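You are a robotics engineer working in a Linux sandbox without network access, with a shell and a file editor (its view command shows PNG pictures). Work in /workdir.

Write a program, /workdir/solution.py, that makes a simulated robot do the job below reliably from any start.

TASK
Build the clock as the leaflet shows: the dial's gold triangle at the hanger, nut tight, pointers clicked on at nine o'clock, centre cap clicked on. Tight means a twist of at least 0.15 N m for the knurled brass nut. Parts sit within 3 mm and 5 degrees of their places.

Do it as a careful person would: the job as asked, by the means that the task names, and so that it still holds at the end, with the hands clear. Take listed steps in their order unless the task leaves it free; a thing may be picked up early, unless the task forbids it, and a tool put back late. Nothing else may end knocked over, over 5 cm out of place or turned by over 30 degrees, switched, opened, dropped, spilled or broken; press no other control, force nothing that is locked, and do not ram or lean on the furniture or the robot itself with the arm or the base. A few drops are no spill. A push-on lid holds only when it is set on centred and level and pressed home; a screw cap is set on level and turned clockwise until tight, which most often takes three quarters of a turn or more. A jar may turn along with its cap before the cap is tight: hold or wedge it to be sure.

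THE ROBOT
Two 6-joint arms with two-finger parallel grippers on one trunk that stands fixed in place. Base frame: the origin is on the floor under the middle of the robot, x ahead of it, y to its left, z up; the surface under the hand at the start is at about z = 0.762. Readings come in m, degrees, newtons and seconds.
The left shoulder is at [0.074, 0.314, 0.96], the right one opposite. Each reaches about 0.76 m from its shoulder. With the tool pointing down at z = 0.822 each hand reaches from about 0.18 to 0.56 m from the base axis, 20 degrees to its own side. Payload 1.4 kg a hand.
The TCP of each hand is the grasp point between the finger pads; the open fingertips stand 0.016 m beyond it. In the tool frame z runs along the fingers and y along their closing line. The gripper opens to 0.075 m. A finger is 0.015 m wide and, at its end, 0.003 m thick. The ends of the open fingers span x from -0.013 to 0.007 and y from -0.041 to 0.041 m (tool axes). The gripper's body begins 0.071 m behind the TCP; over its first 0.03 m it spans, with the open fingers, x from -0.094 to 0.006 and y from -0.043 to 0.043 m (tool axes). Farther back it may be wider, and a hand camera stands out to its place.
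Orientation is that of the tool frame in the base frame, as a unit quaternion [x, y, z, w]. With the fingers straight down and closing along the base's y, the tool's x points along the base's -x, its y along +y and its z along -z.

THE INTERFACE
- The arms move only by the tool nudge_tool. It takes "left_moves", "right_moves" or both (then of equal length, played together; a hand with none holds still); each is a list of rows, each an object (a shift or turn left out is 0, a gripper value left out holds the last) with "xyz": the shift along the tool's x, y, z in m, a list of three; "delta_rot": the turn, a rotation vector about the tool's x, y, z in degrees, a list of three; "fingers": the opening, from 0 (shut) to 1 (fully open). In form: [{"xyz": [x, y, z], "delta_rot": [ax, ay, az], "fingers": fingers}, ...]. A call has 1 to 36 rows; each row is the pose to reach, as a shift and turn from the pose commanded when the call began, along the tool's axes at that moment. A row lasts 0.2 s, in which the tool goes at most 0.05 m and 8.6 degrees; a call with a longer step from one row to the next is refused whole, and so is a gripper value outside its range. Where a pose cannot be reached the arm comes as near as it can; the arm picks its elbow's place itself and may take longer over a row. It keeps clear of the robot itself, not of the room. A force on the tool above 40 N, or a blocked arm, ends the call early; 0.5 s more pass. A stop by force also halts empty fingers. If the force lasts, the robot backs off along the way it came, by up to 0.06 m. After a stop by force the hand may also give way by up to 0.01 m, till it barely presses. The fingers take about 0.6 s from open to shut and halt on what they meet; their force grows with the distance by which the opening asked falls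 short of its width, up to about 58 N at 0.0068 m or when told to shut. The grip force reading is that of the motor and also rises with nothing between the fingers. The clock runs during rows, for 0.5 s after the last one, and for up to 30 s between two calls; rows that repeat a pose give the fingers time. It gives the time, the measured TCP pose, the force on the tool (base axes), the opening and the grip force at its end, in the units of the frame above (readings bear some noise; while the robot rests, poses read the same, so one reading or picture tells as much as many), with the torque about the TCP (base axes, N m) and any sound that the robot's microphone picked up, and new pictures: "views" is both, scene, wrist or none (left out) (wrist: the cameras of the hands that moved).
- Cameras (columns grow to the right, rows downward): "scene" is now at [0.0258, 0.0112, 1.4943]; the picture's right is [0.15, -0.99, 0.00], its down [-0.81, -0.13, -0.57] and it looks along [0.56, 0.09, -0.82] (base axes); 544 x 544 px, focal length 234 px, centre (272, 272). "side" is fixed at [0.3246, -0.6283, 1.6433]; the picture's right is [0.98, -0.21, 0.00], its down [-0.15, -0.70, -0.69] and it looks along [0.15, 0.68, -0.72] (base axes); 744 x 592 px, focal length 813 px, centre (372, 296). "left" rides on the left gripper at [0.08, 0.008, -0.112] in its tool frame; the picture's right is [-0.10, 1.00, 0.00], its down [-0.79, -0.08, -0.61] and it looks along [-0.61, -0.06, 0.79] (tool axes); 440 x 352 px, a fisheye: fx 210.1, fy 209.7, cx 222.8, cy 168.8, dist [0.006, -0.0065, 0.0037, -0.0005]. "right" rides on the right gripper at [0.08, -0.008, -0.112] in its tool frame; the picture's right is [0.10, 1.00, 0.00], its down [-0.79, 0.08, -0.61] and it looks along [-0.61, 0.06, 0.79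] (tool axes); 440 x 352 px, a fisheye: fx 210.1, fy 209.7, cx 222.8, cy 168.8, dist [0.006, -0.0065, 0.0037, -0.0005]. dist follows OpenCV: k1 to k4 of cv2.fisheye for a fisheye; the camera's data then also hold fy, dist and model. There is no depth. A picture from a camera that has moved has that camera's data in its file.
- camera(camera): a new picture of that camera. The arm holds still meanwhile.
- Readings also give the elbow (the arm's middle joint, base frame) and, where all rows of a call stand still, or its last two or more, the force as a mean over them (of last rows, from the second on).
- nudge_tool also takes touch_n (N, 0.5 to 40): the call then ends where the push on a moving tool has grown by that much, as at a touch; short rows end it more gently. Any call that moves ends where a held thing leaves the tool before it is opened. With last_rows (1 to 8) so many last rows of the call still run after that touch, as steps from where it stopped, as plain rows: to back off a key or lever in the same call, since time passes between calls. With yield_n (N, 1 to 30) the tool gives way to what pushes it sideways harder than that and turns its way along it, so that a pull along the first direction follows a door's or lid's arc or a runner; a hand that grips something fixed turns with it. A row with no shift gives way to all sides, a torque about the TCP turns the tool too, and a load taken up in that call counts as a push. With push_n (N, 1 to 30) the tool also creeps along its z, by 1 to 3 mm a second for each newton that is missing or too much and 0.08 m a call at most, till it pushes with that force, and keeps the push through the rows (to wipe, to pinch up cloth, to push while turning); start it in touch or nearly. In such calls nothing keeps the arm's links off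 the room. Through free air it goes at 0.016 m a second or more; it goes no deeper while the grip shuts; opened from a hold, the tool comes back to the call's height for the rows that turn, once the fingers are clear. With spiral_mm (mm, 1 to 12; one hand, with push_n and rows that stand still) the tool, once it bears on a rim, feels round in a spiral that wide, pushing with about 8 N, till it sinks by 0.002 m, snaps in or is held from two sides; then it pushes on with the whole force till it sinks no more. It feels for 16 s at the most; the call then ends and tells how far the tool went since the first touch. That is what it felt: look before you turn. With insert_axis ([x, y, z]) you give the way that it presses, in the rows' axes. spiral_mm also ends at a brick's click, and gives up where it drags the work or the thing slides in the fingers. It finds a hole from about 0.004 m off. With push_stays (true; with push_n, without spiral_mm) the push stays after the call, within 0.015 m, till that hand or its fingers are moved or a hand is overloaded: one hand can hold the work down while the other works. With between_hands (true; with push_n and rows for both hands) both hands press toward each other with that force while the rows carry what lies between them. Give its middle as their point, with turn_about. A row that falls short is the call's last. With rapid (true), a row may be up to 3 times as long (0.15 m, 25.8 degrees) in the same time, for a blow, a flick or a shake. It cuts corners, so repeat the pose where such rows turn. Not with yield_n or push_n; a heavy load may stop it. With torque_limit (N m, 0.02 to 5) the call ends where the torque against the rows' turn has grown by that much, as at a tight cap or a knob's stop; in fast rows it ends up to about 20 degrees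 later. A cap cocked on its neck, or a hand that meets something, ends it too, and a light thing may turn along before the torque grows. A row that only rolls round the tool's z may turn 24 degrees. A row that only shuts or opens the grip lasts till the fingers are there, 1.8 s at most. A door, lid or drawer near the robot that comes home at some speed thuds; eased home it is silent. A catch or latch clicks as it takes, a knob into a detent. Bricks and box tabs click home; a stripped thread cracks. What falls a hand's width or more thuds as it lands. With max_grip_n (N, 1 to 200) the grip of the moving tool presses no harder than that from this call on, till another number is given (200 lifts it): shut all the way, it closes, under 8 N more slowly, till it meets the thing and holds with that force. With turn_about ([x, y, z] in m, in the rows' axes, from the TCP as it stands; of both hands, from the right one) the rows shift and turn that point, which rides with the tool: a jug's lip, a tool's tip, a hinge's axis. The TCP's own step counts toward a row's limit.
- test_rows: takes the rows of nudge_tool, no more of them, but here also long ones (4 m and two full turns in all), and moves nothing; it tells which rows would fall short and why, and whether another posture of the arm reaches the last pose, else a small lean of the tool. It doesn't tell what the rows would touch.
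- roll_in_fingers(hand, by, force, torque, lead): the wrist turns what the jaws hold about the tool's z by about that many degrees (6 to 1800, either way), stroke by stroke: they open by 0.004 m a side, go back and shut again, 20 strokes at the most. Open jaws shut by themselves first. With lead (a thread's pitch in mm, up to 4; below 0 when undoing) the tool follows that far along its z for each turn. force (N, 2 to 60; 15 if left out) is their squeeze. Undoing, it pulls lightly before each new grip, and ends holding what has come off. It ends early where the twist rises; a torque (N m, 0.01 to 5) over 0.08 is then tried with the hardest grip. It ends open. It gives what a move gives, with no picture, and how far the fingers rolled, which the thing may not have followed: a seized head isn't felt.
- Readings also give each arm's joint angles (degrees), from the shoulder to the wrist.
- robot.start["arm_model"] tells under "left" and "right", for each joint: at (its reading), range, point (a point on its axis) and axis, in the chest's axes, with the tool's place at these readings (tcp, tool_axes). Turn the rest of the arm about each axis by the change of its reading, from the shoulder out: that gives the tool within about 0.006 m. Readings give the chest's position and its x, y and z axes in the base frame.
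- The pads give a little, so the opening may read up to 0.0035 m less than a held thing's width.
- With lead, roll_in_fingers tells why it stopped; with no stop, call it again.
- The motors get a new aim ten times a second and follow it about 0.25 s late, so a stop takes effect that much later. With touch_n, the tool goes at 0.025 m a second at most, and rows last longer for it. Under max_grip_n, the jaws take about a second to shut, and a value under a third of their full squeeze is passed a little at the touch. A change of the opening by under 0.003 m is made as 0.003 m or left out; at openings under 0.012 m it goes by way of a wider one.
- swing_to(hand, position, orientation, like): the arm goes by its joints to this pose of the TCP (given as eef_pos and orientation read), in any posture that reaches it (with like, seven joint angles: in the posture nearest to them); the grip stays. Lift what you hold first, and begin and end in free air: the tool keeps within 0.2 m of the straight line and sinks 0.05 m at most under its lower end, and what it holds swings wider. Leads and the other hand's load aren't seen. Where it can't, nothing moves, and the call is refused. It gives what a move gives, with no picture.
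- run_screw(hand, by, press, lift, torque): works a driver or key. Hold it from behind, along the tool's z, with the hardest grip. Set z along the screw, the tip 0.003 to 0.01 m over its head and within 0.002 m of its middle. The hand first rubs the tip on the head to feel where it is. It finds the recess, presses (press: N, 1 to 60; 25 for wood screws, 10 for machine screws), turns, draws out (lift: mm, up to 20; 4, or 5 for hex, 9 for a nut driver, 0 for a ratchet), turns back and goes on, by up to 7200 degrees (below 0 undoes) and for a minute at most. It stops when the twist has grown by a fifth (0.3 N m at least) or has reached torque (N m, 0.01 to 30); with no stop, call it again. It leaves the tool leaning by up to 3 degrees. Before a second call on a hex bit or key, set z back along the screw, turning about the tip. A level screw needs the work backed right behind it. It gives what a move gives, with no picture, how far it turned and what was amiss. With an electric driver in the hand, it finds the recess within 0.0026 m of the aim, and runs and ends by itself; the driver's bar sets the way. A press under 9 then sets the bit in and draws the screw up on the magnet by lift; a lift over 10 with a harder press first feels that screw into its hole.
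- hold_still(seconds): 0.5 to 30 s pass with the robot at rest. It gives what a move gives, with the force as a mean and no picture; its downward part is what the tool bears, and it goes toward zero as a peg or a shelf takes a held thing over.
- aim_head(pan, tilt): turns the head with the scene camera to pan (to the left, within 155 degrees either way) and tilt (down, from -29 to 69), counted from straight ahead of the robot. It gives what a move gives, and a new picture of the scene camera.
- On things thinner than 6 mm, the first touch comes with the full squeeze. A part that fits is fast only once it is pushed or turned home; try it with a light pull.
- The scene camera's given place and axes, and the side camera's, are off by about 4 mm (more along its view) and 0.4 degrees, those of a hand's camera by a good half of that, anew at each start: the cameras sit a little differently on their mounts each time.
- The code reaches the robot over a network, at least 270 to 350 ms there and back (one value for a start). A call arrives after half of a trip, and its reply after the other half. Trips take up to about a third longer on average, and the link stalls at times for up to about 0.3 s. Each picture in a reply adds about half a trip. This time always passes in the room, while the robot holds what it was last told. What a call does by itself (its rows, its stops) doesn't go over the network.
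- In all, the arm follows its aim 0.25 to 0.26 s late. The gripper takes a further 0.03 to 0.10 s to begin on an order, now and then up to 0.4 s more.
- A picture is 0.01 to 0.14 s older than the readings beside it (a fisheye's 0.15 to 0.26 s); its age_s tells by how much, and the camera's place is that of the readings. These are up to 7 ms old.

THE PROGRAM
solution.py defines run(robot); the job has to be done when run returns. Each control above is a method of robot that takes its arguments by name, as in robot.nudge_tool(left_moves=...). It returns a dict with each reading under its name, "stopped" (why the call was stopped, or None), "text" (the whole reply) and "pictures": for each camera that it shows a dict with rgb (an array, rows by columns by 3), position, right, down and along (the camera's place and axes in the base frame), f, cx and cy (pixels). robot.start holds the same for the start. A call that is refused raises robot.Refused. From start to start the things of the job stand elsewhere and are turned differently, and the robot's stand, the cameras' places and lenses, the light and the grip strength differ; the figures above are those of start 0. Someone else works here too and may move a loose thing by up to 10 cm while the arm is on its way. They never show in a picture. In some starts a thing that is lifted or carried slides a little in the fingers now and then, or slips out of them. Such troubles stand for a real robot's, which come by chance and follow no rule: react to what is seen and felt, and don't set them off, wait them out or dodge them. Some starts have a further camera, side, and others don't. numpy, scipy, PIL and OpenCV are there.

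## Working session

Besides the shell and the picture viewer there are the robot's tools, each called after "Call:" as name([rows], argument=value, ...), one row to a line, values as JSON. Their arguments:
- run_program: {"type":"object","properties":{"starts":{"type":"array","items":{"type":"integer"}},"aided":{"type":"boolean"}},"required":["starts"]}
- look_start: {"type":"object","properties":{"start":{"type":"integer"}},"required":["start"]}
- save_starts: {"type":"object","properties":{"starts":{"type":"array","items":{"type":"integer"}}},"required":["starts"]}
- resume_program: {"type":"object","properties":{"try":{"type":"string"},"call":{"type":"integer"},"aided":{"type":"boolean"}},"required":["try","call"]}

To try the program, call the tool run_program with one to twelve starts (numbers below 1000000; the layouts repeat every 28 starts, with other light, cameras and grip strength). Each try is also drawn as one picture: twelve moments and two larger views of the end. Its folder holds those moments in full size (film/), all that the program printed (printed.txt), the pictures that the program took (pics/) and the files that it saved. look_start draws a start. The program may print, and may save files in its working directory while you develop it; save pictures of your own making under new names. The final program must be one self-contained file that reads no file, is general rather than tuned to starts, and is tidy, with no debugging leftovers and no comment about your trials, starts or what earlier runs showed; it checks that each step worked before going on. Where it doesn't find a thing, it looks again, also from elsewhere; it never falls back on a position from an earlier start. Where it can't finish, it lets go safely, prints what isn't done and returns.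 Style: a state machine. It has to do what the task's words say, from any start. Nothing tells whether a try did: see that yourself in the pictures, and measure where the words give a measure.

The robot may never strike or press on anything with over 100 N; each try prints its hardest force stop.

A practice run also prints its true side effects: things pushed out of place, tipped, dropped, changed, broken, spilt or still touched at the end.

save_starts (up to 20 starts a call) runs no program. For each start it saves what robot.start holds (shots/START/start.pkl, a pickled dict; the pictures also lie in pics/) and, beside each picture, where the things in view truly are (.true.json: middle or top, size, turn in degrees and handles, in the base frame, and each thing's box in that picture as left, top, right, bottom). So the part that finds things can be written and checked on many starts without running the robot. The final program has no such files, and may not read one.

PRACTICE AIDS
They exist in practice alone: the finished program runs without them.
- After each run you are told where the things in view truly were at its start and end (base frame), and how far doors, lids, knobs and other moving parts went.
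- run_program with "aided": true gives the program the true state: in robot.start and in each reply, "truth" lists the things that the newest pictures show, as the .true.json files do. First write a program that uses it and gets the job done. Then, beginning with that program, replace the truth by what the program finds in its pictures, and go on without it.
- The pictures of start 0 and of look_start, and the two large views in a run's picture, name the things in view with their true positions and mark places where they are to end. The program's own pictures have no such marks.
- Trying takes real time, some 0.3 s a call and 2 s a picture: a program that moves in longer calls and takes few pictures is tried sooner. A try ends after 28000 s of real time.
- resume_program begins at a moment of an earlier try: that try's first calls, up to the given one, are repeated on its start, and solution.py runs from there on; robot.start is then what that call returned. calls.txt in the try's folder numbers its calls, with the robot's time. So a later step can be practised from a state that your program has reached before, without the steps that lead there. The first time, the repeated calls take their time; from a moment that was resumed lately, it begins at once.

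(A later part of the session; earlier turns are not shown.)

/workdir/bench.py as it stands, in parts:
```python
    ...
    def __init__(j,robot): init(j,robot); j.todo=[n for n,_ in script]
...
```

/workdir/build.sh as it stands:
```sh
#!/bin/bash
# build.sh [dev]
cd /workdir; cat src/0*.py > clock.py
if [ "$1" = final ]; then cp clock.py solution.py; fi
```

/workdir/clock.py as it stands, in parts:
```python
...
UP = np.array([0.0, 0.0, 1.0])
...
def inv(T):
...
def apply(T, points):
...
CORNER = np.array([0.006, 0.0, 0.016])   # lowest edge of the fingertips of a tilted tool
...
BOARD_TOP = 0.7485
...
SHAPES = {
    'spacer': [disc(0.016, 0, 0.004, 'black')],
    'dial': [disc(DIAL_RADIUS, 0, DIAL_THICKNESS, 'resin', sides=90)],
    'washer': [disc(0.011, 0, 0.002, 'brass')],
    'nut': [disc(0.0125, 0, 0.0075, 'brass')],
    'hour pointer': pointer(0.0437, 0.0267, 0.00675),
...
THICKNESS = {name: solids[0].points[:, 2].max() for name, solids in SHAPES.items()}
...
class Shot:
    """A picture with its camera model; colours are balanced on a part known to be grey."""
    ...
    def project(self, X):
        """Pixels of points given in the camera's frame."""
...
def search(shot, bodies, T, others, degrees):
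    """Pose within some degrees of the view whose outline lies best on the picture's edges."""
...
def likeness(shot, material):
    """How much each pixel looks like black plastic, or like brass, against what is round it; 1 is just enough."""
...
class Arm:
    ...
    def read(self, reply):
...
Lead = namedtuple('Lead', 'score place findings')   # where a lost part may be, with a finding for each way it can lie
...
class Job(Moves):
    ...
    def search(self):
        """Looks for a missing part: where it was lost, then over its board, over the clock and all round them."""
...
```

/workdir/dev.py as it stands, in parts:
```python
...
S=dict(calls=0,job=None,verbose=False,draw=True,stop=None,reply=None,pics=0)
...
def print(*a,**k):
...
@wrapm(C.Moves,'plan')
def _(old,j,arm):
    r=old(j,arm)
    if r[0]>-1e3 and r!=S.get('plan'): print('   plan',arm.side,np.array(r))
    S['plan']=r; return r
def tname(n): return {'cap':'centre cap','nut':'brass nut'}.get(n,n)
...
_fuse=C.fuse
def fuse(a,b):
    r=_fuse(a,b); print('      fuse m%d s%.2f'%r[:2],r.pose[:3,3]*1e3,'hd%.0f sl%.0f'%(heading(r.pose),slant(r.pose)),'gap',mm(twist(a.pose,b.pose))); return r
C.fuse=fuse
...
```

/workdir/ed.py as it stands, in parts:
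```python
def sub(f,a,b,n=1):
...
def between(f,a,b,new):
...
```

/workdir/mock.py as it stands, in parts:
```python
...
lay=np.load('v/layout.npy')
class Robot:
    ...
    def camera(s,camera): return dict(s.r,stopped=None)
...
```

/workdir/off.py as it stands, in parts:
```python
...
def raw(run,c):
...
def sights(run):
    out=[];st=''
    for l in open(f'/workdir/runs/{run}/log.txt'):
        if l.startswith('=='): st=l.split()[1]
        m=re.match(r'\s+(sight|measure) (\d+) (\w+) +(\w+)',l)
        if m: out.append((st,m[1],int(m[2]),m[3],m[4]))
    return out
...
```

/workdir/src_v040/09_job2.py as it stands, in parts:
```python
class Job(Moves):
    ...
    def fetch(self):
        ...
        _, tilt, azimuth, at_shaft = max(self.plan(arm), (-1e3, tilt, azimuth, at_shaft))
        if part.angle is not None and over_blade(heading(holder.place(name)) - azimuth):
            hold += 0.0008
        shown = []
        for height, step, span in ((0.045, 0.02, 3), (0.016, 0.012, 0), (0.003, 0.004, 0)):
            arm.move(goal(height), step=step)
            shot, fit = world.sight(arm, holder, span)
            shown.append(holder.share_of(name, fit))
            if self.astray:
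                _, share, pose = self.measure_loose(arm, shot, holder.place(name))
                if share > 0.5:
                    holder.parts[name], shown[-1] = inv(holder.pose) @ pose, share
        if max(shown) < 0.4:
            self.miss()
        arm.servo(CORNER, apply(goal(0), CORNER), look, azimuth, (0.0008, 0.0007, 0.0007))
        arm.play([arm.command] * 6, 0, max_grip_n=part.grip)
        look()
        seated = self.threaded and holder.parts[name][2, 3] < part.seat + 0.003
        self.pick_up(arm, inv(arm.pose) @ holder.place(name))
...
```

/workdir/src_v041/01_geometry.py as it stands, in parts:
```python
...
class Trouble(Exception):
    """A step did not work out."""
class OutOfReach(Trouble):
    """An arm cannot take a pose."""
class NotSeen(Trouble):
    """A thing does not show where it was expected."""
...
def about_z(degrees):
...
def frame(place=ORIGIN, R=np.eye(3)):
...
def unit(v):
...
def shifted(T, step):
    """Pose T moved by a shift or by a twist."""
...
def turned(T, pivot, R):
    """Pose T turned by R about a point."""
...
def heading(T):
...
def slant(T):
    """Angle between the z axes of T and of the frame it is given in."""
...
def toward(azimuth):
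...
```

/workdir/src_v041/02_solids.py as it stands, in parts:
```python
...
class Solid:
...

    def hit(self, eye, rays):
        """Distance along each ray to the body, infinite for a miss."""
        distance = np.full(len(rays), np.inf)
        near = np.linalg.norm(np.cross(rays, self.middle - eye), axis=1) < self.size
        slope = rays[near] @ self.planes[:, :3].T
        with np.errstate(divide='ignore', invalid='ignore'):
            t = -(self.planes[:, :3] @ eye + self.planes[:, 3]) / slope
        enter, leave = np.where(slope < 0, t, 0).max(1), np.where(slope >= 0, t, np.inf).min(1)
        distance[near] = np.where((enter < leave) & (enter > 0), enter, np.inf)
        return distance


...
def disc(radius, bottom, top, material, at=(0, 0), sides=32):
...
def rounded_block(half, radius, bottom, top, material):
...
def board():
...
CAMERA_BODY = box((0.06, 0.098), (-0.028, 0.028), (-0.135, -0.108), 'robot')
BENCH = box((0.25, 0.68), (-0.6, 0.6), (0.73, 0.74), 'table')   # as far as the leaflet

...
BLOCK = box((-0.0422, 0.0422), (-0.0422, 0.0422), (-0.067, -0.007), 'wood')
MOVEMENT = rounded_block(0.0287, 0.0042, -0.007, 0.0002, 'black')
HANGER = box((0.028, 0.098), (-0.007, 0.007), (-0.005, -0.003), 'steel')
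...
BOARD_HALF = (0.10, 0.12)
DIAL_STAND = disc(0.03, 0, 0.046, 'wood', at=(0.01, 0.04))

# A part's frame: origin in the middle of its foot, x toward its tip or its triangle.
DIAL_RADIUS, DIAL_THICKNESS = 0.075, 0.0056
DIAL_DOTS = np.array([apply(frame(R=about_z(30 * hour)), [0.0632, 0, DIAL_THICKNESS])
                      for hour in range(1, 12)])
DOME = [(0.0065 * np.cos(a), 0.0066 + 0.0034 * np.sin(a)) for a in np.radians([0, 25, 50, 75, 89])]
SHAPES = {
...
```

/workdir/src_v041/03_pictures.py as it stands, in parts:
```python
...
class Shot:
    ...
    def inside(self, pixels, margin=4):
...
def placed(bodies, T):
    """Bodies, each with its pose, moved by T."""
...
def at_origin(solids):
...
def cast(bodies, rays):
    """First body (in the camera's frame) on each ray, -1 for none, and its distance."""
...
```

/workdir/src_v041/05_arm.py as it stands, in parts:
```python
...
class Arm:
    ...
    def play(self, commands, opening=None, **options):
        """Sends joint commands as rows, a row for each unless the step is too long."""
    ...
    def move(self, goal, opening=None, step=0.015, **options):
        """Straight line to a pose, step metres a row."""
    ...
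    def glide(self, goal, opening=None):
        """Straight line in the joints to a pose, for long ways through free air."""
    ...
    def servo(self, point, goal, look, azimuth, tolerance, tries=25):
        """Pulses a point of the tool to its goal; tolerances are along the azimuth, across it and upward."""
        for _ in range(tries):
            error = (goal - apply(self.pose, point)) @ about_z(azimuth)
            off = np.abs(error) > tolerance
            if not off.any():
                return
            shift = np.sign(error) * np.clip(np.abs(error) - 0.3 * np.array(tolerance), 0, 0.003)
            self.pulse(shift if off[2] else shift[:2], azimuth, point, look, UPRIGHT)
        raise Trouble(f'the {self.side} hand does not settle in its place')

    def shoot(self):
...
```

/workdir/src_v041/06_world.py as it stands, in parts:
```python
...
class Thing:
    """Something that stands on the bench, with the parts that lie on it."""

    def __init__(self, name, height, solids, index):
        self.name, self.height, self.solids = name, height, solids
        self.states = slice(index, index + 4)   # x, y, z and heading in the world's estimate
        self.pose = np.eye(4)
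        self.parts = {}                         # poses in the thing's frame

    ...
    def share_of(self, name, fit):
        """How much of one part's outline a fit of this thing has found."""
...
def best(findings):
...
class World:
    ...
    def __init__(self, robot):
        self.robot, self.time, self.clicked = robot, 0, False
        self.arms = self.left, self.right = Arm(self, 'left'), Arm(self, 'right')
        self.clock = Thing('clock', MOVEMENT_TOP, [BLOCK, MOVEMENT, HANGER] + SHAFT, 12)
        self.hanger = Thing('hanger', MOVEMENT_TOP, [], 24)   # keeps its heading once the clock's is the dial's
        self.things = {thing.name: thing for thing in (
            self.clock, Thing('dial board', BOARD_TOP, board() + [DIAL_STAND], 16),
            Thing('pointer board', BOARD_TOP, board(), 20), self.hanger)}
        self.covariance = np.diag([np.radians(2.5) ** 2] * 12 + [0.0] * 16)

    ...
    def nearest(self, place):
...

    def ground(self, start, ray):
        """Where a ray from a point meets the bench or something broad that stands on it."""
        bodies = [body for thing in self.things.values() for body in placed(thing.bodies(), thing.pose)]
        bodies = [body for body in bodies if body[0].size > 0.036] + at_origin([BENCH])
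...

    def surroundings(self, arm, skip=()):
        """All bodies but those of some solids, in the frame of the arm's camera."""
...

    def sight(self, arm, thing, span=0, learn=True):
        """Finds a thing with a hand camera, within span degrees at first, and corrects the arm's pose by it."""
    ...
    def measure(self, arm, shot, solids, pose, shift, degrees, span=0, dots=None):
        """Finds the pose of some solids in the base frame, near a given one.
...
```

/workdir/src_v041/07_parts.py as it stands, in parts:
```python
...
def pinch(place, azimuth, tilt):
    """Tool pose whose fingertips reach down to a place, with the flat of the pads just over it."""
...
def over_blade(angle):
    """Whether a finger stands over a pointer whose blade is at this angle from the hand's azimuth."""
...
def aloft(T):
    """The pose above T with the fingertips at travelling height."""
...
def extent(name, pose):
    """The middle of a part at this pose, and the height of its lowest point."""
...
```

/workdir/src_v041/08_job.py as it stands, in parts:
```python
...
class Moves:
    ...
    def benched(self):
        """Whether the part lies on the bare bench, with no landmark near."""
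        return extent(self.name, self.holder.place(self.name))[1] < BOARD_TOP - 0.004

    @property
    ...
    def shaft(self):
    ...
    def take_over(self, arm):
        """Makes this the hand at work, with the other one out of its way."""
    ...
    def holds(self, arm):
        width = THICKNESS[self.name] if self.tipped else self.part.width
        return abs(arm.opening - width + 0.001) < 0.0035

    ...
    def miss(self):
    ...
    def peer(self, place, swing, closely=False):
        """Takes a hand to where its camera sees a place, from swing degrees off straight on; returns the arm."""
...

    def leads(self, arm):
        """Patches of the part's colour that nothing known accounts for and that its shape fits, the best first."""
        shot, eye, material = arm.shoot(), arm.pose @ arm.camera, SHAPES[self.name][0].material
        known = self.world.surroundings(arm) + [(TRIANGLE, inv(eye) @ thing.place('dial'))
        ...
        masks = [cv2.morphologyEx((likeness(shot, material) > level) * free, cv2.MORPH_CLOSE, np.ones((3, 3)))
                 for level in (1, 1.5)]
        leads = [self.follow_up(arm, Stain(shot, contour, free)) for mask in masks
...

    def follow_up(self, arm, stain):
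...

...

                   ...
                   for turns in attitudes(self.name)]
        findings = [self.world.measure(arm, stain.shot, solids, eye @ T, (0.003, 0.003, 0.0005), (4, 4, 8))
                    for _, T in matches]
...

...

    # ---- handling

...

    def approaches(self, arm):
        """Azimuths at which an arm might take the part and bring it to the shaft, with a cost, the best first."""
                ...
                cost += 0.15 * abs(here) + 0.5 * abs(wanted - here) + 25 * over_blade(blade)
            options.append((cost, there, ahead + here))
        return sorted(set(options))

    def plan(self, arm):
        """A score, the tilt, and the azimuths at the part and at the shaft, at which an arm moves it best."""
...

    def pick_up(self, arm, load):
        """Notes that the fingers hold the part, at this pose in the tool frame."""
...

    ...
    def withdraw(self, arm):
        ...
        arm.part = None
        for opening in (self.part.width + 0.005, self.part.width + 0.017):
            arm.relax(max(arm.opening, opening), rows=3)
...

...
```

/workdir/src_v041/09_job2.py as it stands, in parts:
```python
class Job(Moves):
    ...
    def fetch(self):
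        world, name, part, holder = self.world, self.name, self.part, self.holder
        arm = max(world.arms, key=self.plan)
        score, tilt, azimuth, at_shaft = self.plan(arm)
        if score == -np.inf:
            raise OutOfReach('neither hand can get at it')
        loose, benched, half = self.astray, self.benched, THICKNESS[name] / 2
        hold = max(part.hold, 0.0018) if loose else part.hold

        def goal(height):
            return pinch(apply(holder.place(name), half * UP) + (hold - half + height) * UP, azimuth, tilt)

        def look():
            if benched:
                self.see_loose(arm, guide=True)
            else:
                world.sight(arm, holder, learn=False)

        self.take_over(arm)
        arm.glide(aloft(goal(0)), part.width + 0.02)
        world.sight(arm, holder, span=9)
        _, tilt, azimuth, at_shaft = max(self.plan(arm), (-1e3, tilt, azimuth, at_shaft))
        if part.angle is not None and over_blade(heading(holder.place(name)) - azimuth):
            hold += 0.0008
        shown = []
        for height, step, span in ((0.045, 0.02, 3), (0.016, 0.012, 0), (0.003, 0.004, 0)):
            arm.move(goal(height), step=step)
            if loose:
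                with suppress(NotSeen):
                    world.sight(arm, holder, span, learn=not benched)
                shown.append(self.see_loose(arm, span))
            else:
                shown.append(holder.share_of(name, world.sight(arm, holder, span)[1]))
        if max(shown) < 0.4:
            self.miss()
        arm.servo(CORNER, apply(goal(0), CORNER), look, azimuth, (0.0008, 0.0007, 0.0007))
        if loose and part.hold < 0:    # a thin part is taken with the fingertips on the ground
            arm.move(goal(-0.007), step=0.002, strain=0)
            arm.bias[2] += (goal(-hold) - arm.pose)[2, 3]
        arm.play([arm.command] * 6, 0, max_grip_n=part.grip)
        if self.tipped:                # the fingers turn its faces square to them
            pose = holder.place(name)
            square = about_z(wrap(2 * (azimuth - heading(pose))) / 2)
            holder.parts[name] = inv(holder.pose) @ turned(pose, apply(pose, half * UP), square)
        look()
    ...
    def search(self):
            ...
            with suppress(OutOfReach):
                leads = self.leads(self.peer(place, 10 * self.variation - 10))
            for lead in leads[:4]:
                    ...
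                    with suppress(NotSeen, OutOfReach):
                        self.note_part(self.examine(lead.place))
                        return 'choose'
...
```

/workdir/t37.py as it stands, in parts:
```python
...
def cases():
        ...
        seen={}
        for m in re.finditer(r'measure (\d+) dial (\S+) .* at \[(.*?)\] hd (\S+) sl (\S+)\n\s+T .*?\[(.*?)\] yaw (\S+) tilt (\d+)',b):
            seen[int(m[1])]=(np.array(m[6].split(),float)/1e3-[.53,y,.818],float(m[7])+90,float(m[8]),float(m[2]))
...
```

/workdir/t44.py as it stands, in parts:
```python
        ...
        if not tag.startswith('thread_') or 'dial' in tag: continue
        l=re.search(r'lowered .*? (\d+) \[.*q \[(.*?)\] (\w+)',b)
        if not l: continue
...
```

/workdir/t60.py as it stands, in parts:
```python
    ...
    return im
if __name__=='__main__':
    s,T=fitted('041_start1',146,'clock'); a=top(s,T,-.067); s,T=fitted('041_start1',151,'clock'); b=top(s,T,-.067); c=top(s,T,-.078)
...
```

View /workdir/v/m.png

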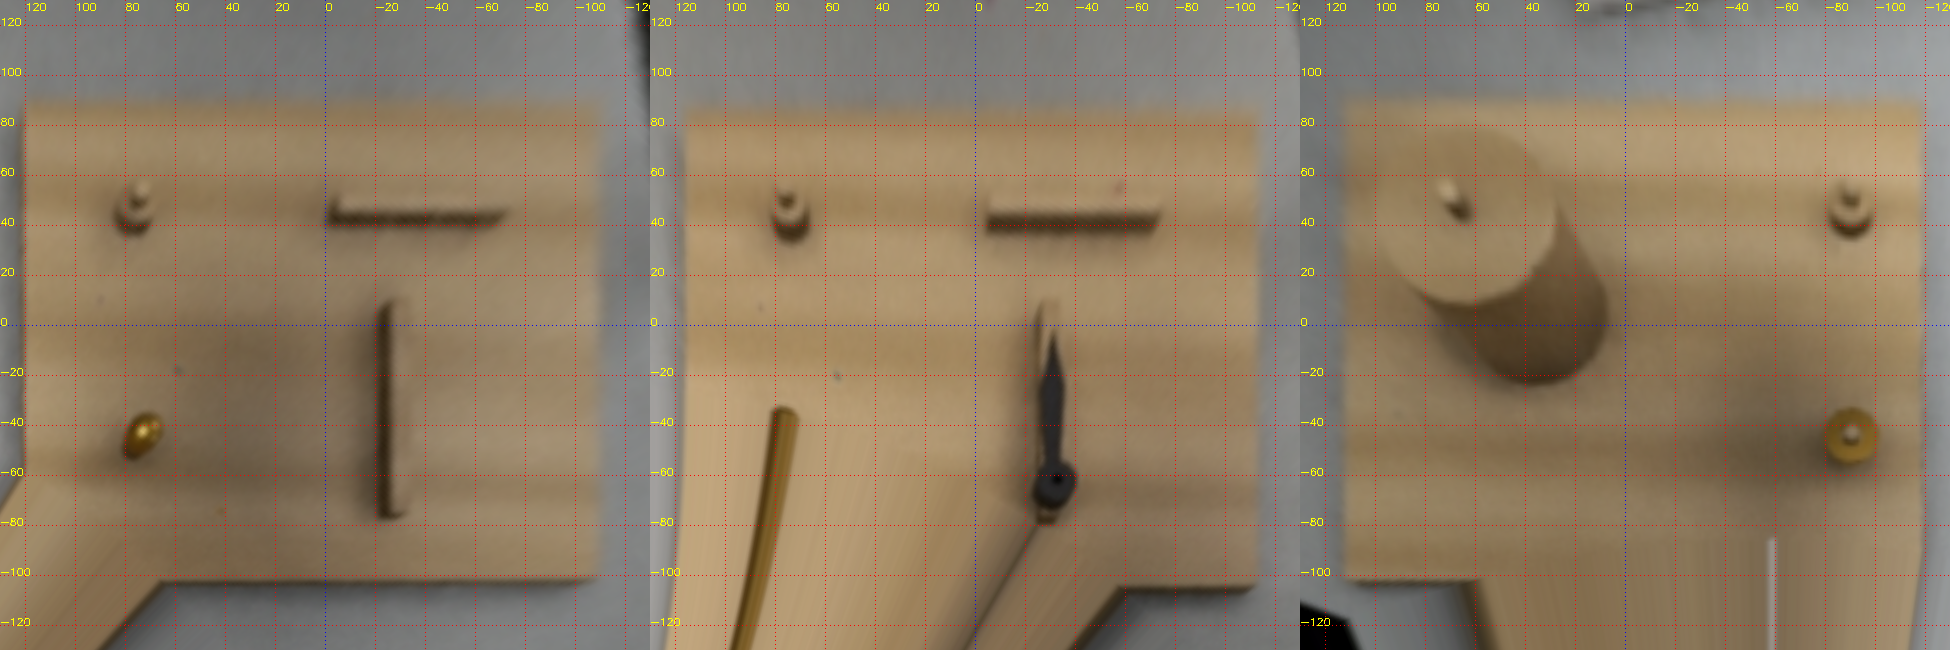

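```bash
cd /workdir && cat > t62.py <<'EOF'
import off,cv2,numpy as np,re,dev
from clock import *
out=[]
def cases():
    for n in (0,1,2,4,6):
        run=f'041_start{n}'; L=open(f'runs/{run}/log.txt').read().split('\n'); st=''; k=0
        for i,l in enumerate(L):
            if l.startswith('=='): st=l.split()[1]; k=0
            if st=='search_cap' and l.strip().startswith('leads'):
                k+=1; T=next((x for x in L[i+1:i+7] if ' T ' in x),None)
                if k in(2,3) and T and int(l.split()[2]): yield run,int(l.split()[1]),int(re.search(r'tilt (\d+)',T)[1]),float(re.search(r'yaw (\S+)',T)[1]),np.array(re.search(r'\[(.*?)\]',T)[1].split(),float)/1e3
if __name__=='__main__':
  for run,c,tilt,yaw,pos in cases():
    p=off.raw(run,c); s=Shot(p); u=s.project(apply(inv(s.pose),pos)); L=likeness(s,'brass'); x,y=u.astype(int)
    w=cv2.GaussianBlur(L,(0,0),4)[max(y-30,0):y+30,x-30:x+30]; dy,dx=np.unravel_index(w.argmax(),w.shape); x+=dx-30; y=max(y-30,0)+dy
    im=np.pad(s.rgb,((20,20),(20,20),(0,0)))[y+2:y+38,x+2:x+38][::-1,::-1]; im=cv2.resize(im,None,fx=5,fy=5,interpolation=cv2.INTER_CUBIC).clip(0,255).astype(np.uint8)
    cv2.putText(im,f'{run[-1]}:{c} t{tilt}',(2,12),0,.45,(255,0,0)); out.append(im)
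  while len(out)%8: out.append(out[0]*0)
  cv2.imwrite('v/m.png',np.vstack([np.hstack(out[i:i+8]) for i in range(0,len(out),8)])[:,:,::-1])
EOF
python3 t62.py
```

```text
(no output)
```

View /workdir/v/m.png

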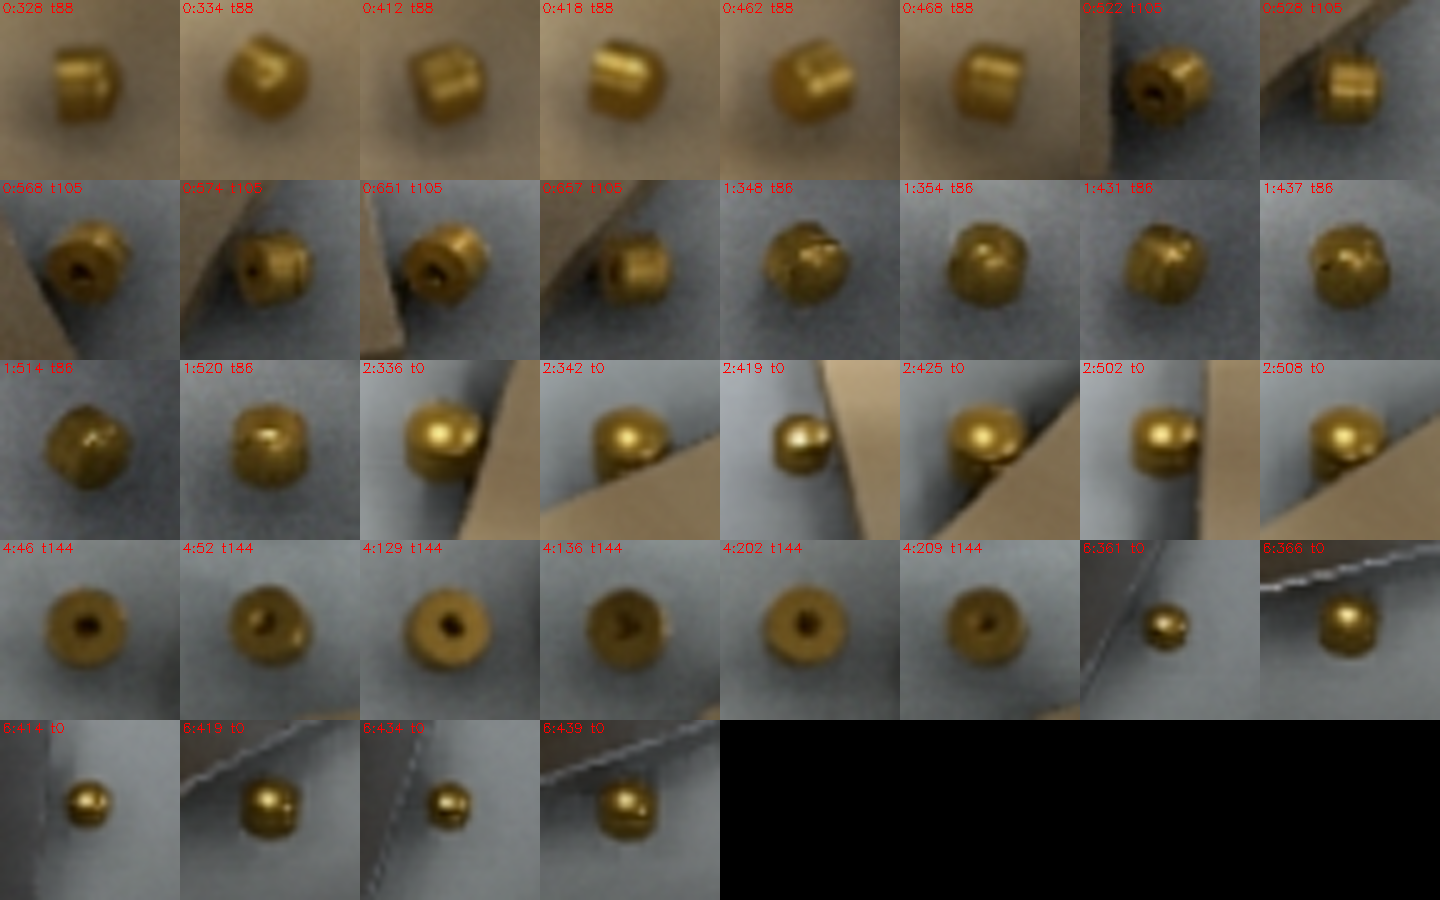

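```bash
cd /workdir && cat ed.py && cat > e_tmp.py <<'EOF'
from ed import *
sub(S,"""BENCH = box(""","""FINGER_END = [(0.006, 0.016), (0, 0.016), (-0.0063, 0.016), (-0.011, 0.01), (-0.016, 0.004), (0.006, 0.006)]   # x, z
BENCH = box(""")
sub(S,"""MOVEMENT = rounded_block(""","""BASE_PLATE = box((-0.065, 0.065), (-0.08, 0.08), (-0.078, -0.067), 'steel')
MOVEMENT = rounded_block(""")
sub(S,"""DIAL_STAND = disc(0.03, 0, 0.046, 'wood', at=(0.01, 0.04))
""","""DIAL_STAND = disc(0.03, 0, 0.046, 'wood', at=(0.01, 0.04))
PEGS = [disc(0.008, 0, 0.0087, 'wood', at, sides=12) for at in ((0.05, -0.09), (-0.045, -0.09))]
RESTS = [disc(0.008, 0, 0.0087, 'wood', (0.05, 0.075), sides=12),
         disc(0.006, 0, 0.0087, 'wood', (-0.0453, 0.075), sides=12),
         box((0.046, 0.054), (-0.074, -0.006), (0, 0.0087), 'wood'),
         box((-0.074, 0.012), (-0.034, -0.026), (0, 0.0087), 'wood')]
""")
sub(S,"""    def hit(self, eye, rays):""","""    def gap(self, points):
        \"\"\"About how far the nearest of some points is from the body; negative if one is inside.\"\"\"
        return (points @ self.planes[:, :3].T + self.planes[:, 3]).max(1).min()

    def hit(self, eye, rays):""")
sub(W,"""    def __init__(self, name, height, solids, index):
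        self.name, self.height, self.solids = name, height, solids
""","""    def __init__(self, name, height, solids, index, fittings=()):
        self.name, self.height, self.solids = name, height, solids
        self.fittings = fittings                # solids that are in the way but no good as landmarks
""")
sub(W,"""Thing('hanger', MOVEMENT_TOP, [], 24)   # keeps its heading once the clock's is the dial's""","""Thing('hanger', MOVEMENT_TOP, [], 24, [BASE_PLATE])   # stays when the clock turns with the dial""")
sub(W,"""board() + [DIAL_STAND], 16),""","""board() + [DIAL_STAND], 16, PEGS),""")
sub(W,"""board(), 20),""","""board(), 20, RESTS),""")
between(W,"""    def ground(self, start, ray):""","""    def surroundings(""","""    def obstacles(self):
        return at_origin([BENCH]) + [body for thing in self.things.values()
                                     for body in placed(thing.bodies() + at_origin(thing.fittings), thing.pose)]

    def ground(self, start, ray, size=0.036):
        \"\"\"Where a ray from a point meets the bench, or a body of some size that stands on it.\"\"\"
        bodies = [body for body in self.obstacles() if body[0].size > size]
        return start + ray * min(cast(placed(bodies, frame(-start)), ray[None])[1][0], 10)

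""")
sub(A,"""        for _ in range(tries):
            error =""","""        kicks = self.kicks[UPRIGHT].copy()
        for _ in range(tries):
            error =""")
sub(A,"""        raise Trouble(f'the {self.side} hand does not settle""","""        self.kicks[UPRIGHT] = np.minimum(kicks, self.kicks[UPRIGHT])   # something may have been in the way
        raise Trouble(f'the {self.side} hand does not settle""")
EOF
python3 e_tmp.py; grep -n "class Trouble" -B22 src/01_geometry.py | head -30
```

```text
def sub(f,a,b,n=1):
    s=open(f).read(); assert s.count(a)==n,(f,a,s.count(a)); open(f,'w').write(s.replace(a,b))
def between(f,a,b,new):
    s=open(f).read(); i=s.index(a); j=s.index(b,i) if b else len(s); open(f,'w').write(s[:i]+new+s[j:])
G,S,X,V,A,W,P,J,K=['/workdir/src/'+n+'.py' for n in '01_geometry 02_solids 03_pictures 04_survey 05_arm 06_world 07_parts 08_job 09_job2'.split()]
1-"""Builds the poured clock: spacer, dial, washer, nut, hour pointer, minute pointer, cap.
2-
3-The arms are soft and their readings are off by millimetres, so every fine move is
4-steered by the hand cameras: models of the things are fitted to the edges in each
5-picture, and short pulses on the joints take out what error is left.
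6-
7-Lengths are in metres, angles in degrees, and poses are 4 x 4 matrices.
8-"""
9-from collections import Counter, namedtuple
10-from contextlib import suppress
11-from dataclasses import dataclass
12-from functools import lru_cache
13-from itertools import product
14-
15-import cv2
16-import numpy as np
17-from scipy.ndimage import gaussian_filter1d
18-from scipy.spatial import ConvexHull
19-from scipy.spatial.transform import Rotation
20-
21-
22:class Trouble(Exception):
```

```bash
cd /workdir && cat > e_tmp.py <<'EOF'
from ed import *
sub(J,'''        """Whether the part lies on the bare bench, with no landmark near."""
        return extent(self.name, self.holder.place(self.name))[1] < BOARD_TOP - 0.004
''','''        """Whether the part lies down on the bench, not on the thing that is its landmark."""
        return extent(self.name, self.holder.place(self.name))[1] < self.holder.height - 0.004

    @property
    def width(self):
        return THICKNESS[self.name] if self.tipped else self.part.width

    @property
    def opening(self):
        """How far the fingers open to take the part."""
        return self.width + (0.013 if self.astray else 0.02)
''')
sub(J,'''        width = THICKNESS[self.name] if self.tipped else self.part.width
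        return abs(arm.opening - width + 0.001) < 0.0035''','''        return abs(arm.opening - self.width + 0.001) < 0.0035''')
sub(J,'''        for opening in (self.part.width + 0.005, self.part.width + 0.017):''','''        for opening in (self.width + 0.005, self.width + 0.017):''')
sub(J,'''    def leads(self, arm):
        """Patches of the part's colour that nothing known accounts for and that its shape fits, the best first."""
        shot, eye, material = arm.shoot(), arm.pose @ arm.camera, SHAPES[self.name][0].material''','''    def leads(self, arm, shot):
        """Patches of the part's colour that nothing known accounts for and that its shape fits, the best first."""
        eye, material = arm.pose @ arm.camera, SHAPES[self.name][0].material''')
sub(J,'''for level in (1, 1.5)]''','''for level in (1, 1.5, 2)]''')
between(J,'''        findings = [self.world.measure(arm, stain.shot''','''    # ---- handling''','''        findings = [self.fit_loose(arm, stain.shot, eye @ T) for _, T in matches]
        overlap, T = max(matches, key=lambda pair: pair[0])
        return Lead(overlap * np.sqrt(best(findings).share), extent(self.name, eye @ T)[0], findings)

    def fit_loose(self, arm, shot, pose, span=0, degrees=(4, 4, 8)):
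        """Measures a loose part within span degrees of a pose; its height is taken as known."""
        eye, solids = arm.pose @ arm.camera, SHAPES[self.name]
        if span:
            seen = search(shot, at_origin(solids), inv(eye) @ pose, self.world.surroundings(arm, solids), span)
            line = eye[:3, :3] @ seen[:3, 3]
            pose = frame(eye[:3, 3] + line * (pose - eye)[2, 3] / line[2], pose[:3, :3])
        found = self.world.measure(arm, shot, solids, pose, (0.003, 0.003, 0.0002), degrees)
        ray = unit((pose - eye)[:3, 3])
        found.spread[:3, :3] += 0.01 ** 2 * np.outer(ray, ray)   # one picture leaves the distance open
        return found

    def examine(self, lead):
        """Looks closely at a lead from two sides; returns the pose of the part that both pictures bear out."""
        views, latest = [], lead.findings
        for swing in (-22, 22):
            arm = self.peer(lead.place, swing + 10 * self.variation, closely=True)
            shot = arm.shoot()
            rivals = [each.findings for each in self.leads(arm, shot) if np.linalg.norm(each.place - lead.place) < 0.035]
            views.append(list(zip([self.fit_loose(arm, shot, found.pose, 5) for found in latest], *rivals)))
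            latest = [best(way) for way in views[-1]]
            if best(latest).share < (0.4 if rivals else 0.7):
                raise NotSeen('there is nothing there')
        upright, *others = (best(fuse(a, b) for a, b in product(*way)) for way in zip(*views))
        found = best([upright._replace(merit=upright.merit + 8)] + others)
        if found.share < (0.5 if self.name == 'cap' else 0.65):
            raise NotSeen('it is something else')
        return found.pose

    def note_part(self, pose):
        """Notes that the missing part has been found in about this pose."""
        part, home = self.part, self.board.pose @ self.part.home
        self.tipped = 45 < slant(pose) < 135
        if slant(pose) < 7:
            pose = frame(pose[:3, 3], about_z(heading(pose)))
        if np.hypot(*(pose[:2, 3] - self.shaft[:2])) < 0.005:
            self.lay(max(part.rest, pose[2, 3] - self.shaft[2] - 0.002), heading(inv(self.clock.pose) @ pose))
        elif np.hypot(*(pose - home)[:2, 3]) < 0.003 and slant(pose) < 7:
            turn = 0 if part.angle is None else heading(inv(home) @ pose)
            self.board.parts[self.name] = part.home @ frame(R=about_z(turn)) if abs(turn) > 3 else part.home
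        else:
            middle, lowest = extent(self.name, pose)
            drops = [self.world.ground(middle + 0.03 * UP + 0.006 * toward(azimuth), -UP, size=0)[2] - lowest
                     for azimuth in range(0, 360, 60)]
            holder = self.world.nearest(middle)
            holder.parts[self.name] = inv(holder.pose) @ shifted(pose, min(drops, key=abs) * UP)

    def see_loose(self, arm, span=0, guide=False):
        """Measures a part that lies loose; returns the share of its outline that was found.

        As a guide, the part keeps its place and the arm's is corrected instead.
        """
        holder, expected = self.holder, self.holder.place(self.name)
        _, share, pose, _ = self.fit_loose(arm, arm.shoot(), expected, span, (0.3, 0.3, 6))
        if share > 0.45:
            drift = (pose - expected)[:3, 3] * guide
            arm.bias[:3] -= drift
            holder.parts[self.name] = inv(holder.pose) @ frame(pose[:3, 3] - drift, pose[:3, :3])
        return share

''')
sub(J,'''    def approaches(self, arm):''','''    def footing(self, T):
        """How far the fingertips, as they close at this pose, stay from what stands round the part."""
        points = apply(T, [(x, side * y, z) for x, z in FINGER_END for side in (1, -1)
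                           for y in np.linspace(self.width / 2, self.opening / 2 + 0.004, 3)])
        bodies = [body for body in self.world.obstacles() if body[0] is not SHAPES[self.name][0]]
        return min(solid.gap(apply(inv(pose), points)) for solid, pose in bodies
                   if apply(pose, solid.points)[:, 2].max() > points[:, 2].min() - 0.001)

    def at_part(self, azimuth, tilt, height=0):
        """The tool's pose for taking the part, or a height over that."""
        pose, half, hold = self.holder.place(self.name), THICKNESS[self.name] / 2, self.part.hold
        if self.astray:
            hold = max(hold, 0.0018)
        if self.part.angle is not None and over_blade(heading(pose) - azimuth):
            hold += 0.0008
        return pinch(apply(pose, half * UP) + (hold - half + height) * UP, azimuth, tilt)

    def approaches(self, arm):''')
sub(J,'''            options.append((cost, there, ahead + here))''','''            if self.astray:
                cost += 10000 * max(0.004 - self.footing(self.at_part(there, 35)), 0) - 0.1 * swing * self.variation
            options.append((cost, there, ahead + here))''')
sub(J,'''    def pick_up(self, arm, load):''','''    def touch_ground(self, arm):
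        """Sets the fingertips down beside a loose part; that tells the hand's height."""
        place = self.holder.place(self.name)[:3, 3]
        ground = self.world.ground(place + 0.02 * UP, -UP)[2]
        arm.move(shifted(arm.pose, (ground - 0.008 - apply(arm.pose, CORNER)[2]) * UP), step=0.002, strain=0)
        error, line = ground - apply(arm.pose, CORNER)[2], place - apply(arm.pose, arm.camera[:3, 3])
        if error < -0.006:
            raise Trouble('something is under the fingers')
        arm.bias[:3] += line * error / line[2]    # along the line of sight, so that the picture still fits

    def pick_up(self, arm, load):''')
between(K,'''        world, name, part, holder = self.world''','''        if self.tipped:                # the''','''        world, name, part, holder = self.world, self.name, self.part, self.holder
        if slant(holder.place(name)) > 135:
            raise OutOfReach('it lies upside down')
        arm = max(world.arms, key=self.plan)
        score, tilt, azimuth, at_shaft = self.plan(arm)
        if score == -np.inf:
            raise OutOfReach('neither hand can get at it')
        loose, benched = self.astray, self.benched

        def look():
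            if benched:
                self.see_loose(arm, guide=True)
            else:
                world.sight(arm, holder, learn=False)

        self.take_over(arm)
        arm.glide(aloft(self.at_part(azimuth, tilt)), self.opening)
        world.sight(arm, holder, span=9)
        _, tilt, azimuth, at_shaft = max(self.plan(arm), (-1e3, tilt, azimuth, at_shaft))
        shown = []
        for height, step, span in ((0.045, 0.02, 3), (0.016, 0.012, 0), (0.003, 0.004, 0)):
            arm.move(self.at_part(azimuth, tilt, height), step=step)
            if not loose:
                shown.append(holder.share_of(name, world.sight(arm, holder, span)[1]))
                continue
            if span or not benched:
                with suppress(NotSeen):
                    world.sight(arm, holder, span, learn=not benched)
            shown.append(self.see_loose(arm, span + 2, guide=benched and not span))
        if max(shown) < 0.4:
            self.miss()
        if benched:
            self.touch_ground(arm)
            look()
        arm.servo(CORNER, apply(self.at_part(azimuth, tilt), CORNER), look, azimuth, (0.0008, 0.0007, 0.0007))
        if loose and part.hold < 0:    # a thin part is taken with the fingertips on the ground
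            self.touch_ground(arm)
        arm.play([arm.command] * 6, 0, max_grip_n=part.grip)
''')
sub(K,"turned(pose, apply(pose, half * UP), square)","turned(pose, apply(pose, self.width / 2 * UP), square)")
sub(K,"""                leads = self.leads(self.peer(place, 10 * self.variation - 10))""","""                arm = self.peer(place, 10 * self.variation - 10)
                leads = self.leads(arm, arm.shoot())""")
sub(K,"self.examine(lead.place)","self.examine(lead)")
sub('dev.py',"""def _(old,j,arm):
    S['quiet']=1; S['last']=[]
    try: r=old(j,arm)
""","""def _(old,j,arm,shot):
    S['quiet']=1; S['last']=[]
    try: r=old(j,arm,shot)
""")
sub('dev.py',"r=_fuse(a,b); print(","r=_fuse(a,b); r.share and print(")
EOF
python3 e_tmp.py && ./build.sh && awk 'length>120{print FILENAME": "FNR}' src/*.py; sed -n 1,200p mock.py | cut -c1-220
```

```text
src/08_job.py: 348
"""kinematic mock: checks reach and python errors of the whole job on all layouts"""
import sys,pickle,time,types
import clock as C
from clock import *
np.set_printoptions(precision=0,suppress=True,linewidth=220)
lay=np.load('v/layout.npy')
class Robot:
    class Refused(Exception): pass
    def __init__(s,n):
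        s.start=pickle.load(open(f'shots/{n}/start.pkl','rb')); s.r={k:v for k,v in s.start.items()}; s.l=lay[n%28]
        s.ch={d:Chain(s.start,d) for d in('left','right')}; s.q={d:np.array(s.start[d+'_joint angles'])[JOINTS] for d in s.ch}
        s.aim={d:frame(s.start[d+'_eef_pos'],Rotation.from_quat(s.start[d+'_orientation']).as_matrix()) for d in s.ch}; s.c=dict(s.q); s.n=0; s.notes=[]; s.dial=30.; s.turn=0; s.bear=0; s.hard=0; s.dropped=set(); s.rng=n
    def nudge_tool(s,**k):
        s.n+=1; d='left' if 'left_moves' in k else 'right'; A=s.aim[d]; ch=s.ch[d]; r=dict(s.r,stopped=None); last=A; j=s.job; assert 0<len(k[d+'_moves'])<=36
        for row in k[d+'_moves']:
            T=A@frame(row['xyz'],rotation(np.radians(row['delta_rot']))); t=twist(T,last); last=T
            assert np.linalg.norm(t[:3])<=.05 and np.degrees(np.linalg.norm(t[3:]))<=8.6
            c=ch.inverse(T,s.c[d])
            if c is None or min((c-ch.low).min(),(ch.high-c).min())<-.01: s.notes.append(f'ROW! {s.state} {j.name} {d} {c}'); continue
            s.c[d]=c
            if not s.bear: s.q[d]=np.clip(s.q[d],c-FRICTION,c+FRICTION)
            if 'fingers' in row:
                w=row['fingers']*.075
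                s.r[d+'_gripper_width']=w if w>0 or s.state=='turn_dial' else (THICKNESS[j.name] if j.tipped else j.part.width)-.001
            tip=apply(ch.pose(s.q[d]),CORNER); o=s.ch['left' if d=='right' else 'right'].pose(s.q['left' if d=='right' else 'right'])
            s.near=min(getattr(s,'near',9),np.linalg.norm(o[:3,3]-tip))
        s.aim[d]=last; r=s.put(d)
        if s.bear: s.bear+=1
        if s.bear>6 and s.state==('push' if PUSH else 'press'): r['heard']='snap'
        if s.state=='tighten': s.hard+=1; r[d+'_ft_torque']=[0,0,.3*(s.hard>30)]
        if s.state=='thread' and j.name in DROP and j.name not in s.dropped:
            s.dropped.add(j.name); s.r[d+'_gripper_width']=r[d+'_gripper_width']=0; r['stopped']='left'
            for e in s.ch: s.aim[e]=s.ch[e].pose(s.q[e]); s.c[e]=s.q[e]
        return r
    def put(s,d):
        T=s.ch[d].pose(s.q[d]); s.r[d+'_eef_pos']=T[:3,3]; s.r[d+'_orientation']=Rotation.from_matrix(T[:3,:3]).as_quat(); s.r[d+'_joint angles']=np.insert(s.q[d],2,0); return dict(s.r,stopped=None)
    def swing_to(s,hand,position,orientation,like):
        T=frame(position,Rotation.from_quat(orientation).as_matrix()); assert np.abs(twist(T,s.aim[hand])).max()<1e-6 and len(like)==7; s.notes.append('sw'); return dict(s.r,stopped=None)
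    def camera(s,camera): return dict(s.r,stopped=None)
def find(j,wanted,again=False):
    for a in j.world.arms: j.park(a)
    l=j.world.robot.l
    for n,(x,y,a) in {'clock':(.53,l[1],0),'dial board':(l[2],l[1]+l[3],l[4]),'pointer board':(l[5],l[1]+l[6],l[7])}.items(): j.world.settle(j.world.things[n],frame([x,y,0],about_z(a)))
C.Moves.find=find
class F:
    share=1
    def __init__(s,shot,b,g,*a,**k): s.pose=g
C.Fit=F; C.Thing.share_of=lambda *a:1; C.Arm.shoot=lambda a:None
C.World.sight=lambda *a,**k:(None,F(None,None,np.eye(4)))
C.triangle_angle=lambda *a:(0,1)
import os
PUSH=os.environ.get('PUSH'); SEED=int(os.environ.get('SEED',0)); DROP=[n for n in PARTS if n[:3] in os.environ.get('DROP','')]
obear=C.Moves.bear_down
def bear(j,*a,**k):
    j.world.robot.bear=1; obear(j,*a,**k); j.world.robot.bear=0
C.Moves.bear_down=bear
def truth(j):
    g=j.world.robot.rng; r_=j.world.robot; a=g.uniform(-180,180)
    if r_.laid: return frame(j.lost_at*[1,1,0]+BOARD_TOP*UP,about_z(a))
    u=g.random()**2; p=(1-u)*(j.board.pose@j.part.home)[:3,3]+u*j.shaft+g.normal(size=3)*.025
    p=j.world.ground(p*[1,1,0]+UP,-UP); ways=attitudes(j.name)[:3]; k=g.integers(len(ways)); R=ways[k][g.integers(len(ways[k]))]
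    r_.notes.append(f'[{j.name[:3]} r{np.hypot(*(p-j.shaft)[:2])*1e3:.0f} z{p[2]:.3f} k{k} {heading(R):.0f}]'); return frame(p-extent(j.name,frame(R=R))[1]*UP,R)
def leads(j,arm):
    r=j.world.robot
    if r.lies is None: r.lies=truth(j)
    f=Finding(50,1,r.lies,np.eye(6)*1e-6); return [Lead(1,r.lies[:3,3],[f])]
C.Moves.leads=leads
C.World.measure=lambda w,arm,shot,solids,pose,*a,**k:Finding(9,1,pose,None)
C.Moves.see_dial=lambda j,arm,g,span=0: frame(g[:3,3],about_z(j.world.robot.dial))
def survey_part(j,arm): j.overlook(arm,20*j.variation,back=.01,height=.08); return j.clock.parts[j.name]
C.Moves.survey_part=survey_part
def pulse(a,shift,az,point,look,joints):
    r=a.world.robot; J=about_z(az).T@np.radians(a.jacobian(point)[:3]); m=list(joints); d=np.zeros(6); d[m]=np.linalg.solve(J[:,m],np.r_[shift,0][:3])
    r.q[a.side]=r.q[a.side]+d; a.read(r.put(a.side)); look()
    u=unit(J[:,m[1]]),unit(J[:,m[2]]); r.cond[r.state[:2]+r.job.name[:2]]=(a.side[0],round(a.q[2]),round(np.degrees(np.arccos(abs(u[0]@u[1])))))
C.Arm.pulse=pulse
orub=C.Moves.rub
def rub(j,arm,by): orub(j,arm,by); j.world.robot.dial+=by*.9
C.Moves.rub=rub
ostep=C.Job.step
def step(j,st):
    r=j.world.robot; r.state=st
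    if st=='tighten' and not r.turn and UNDO: r.turn=1; j.world.tie(j.clock,j.world.hanger,-5); r.dial=-5
    if st=='lay_out':
        r.laid=True; r.lies=None; b=j.world.things['dial board' if j.arm.side=='left' else 'pointer board']
        with suppress(OutOfReach): r.notes.append('lay%.0f'%slant(j.over_spot(j.arm,b)@j.arm.load))
    if st=='done': r.laid=False; r.lies=None
    if st=='thread': r.notes.append(f'{j.name[:2]}:{j.arm.side[0]}{j.grasp[0]}/{j.grasp[1]:.0f}')
    if st=='tighten': r.notes.append(f'sw:{j.arm.side[0]}{np.array(j.strokes)}')
    return ostep(j,st)
C.Job.step=step
UNDO=os.environ.get('UNDO')
for n in map(int,sys.argv[1:]):
    r=Robot(n); r.cond={}; j=r.job=Job(r); out=[]; C.print=lambda x:out.append(x); t=time.time(); j.run()
    print(n,'y%.2f'%r.l[1],*[x for x in out if not x.endswith('done')],'calls',r.n,'near %.3f'%r.near,*dict.fromkeys(r.notes),'| minJ3',min(r.cond.items(),key=lambda x:x[1][1]),'cond',min(r.cond.items(),key=lambda x:x[1]
```

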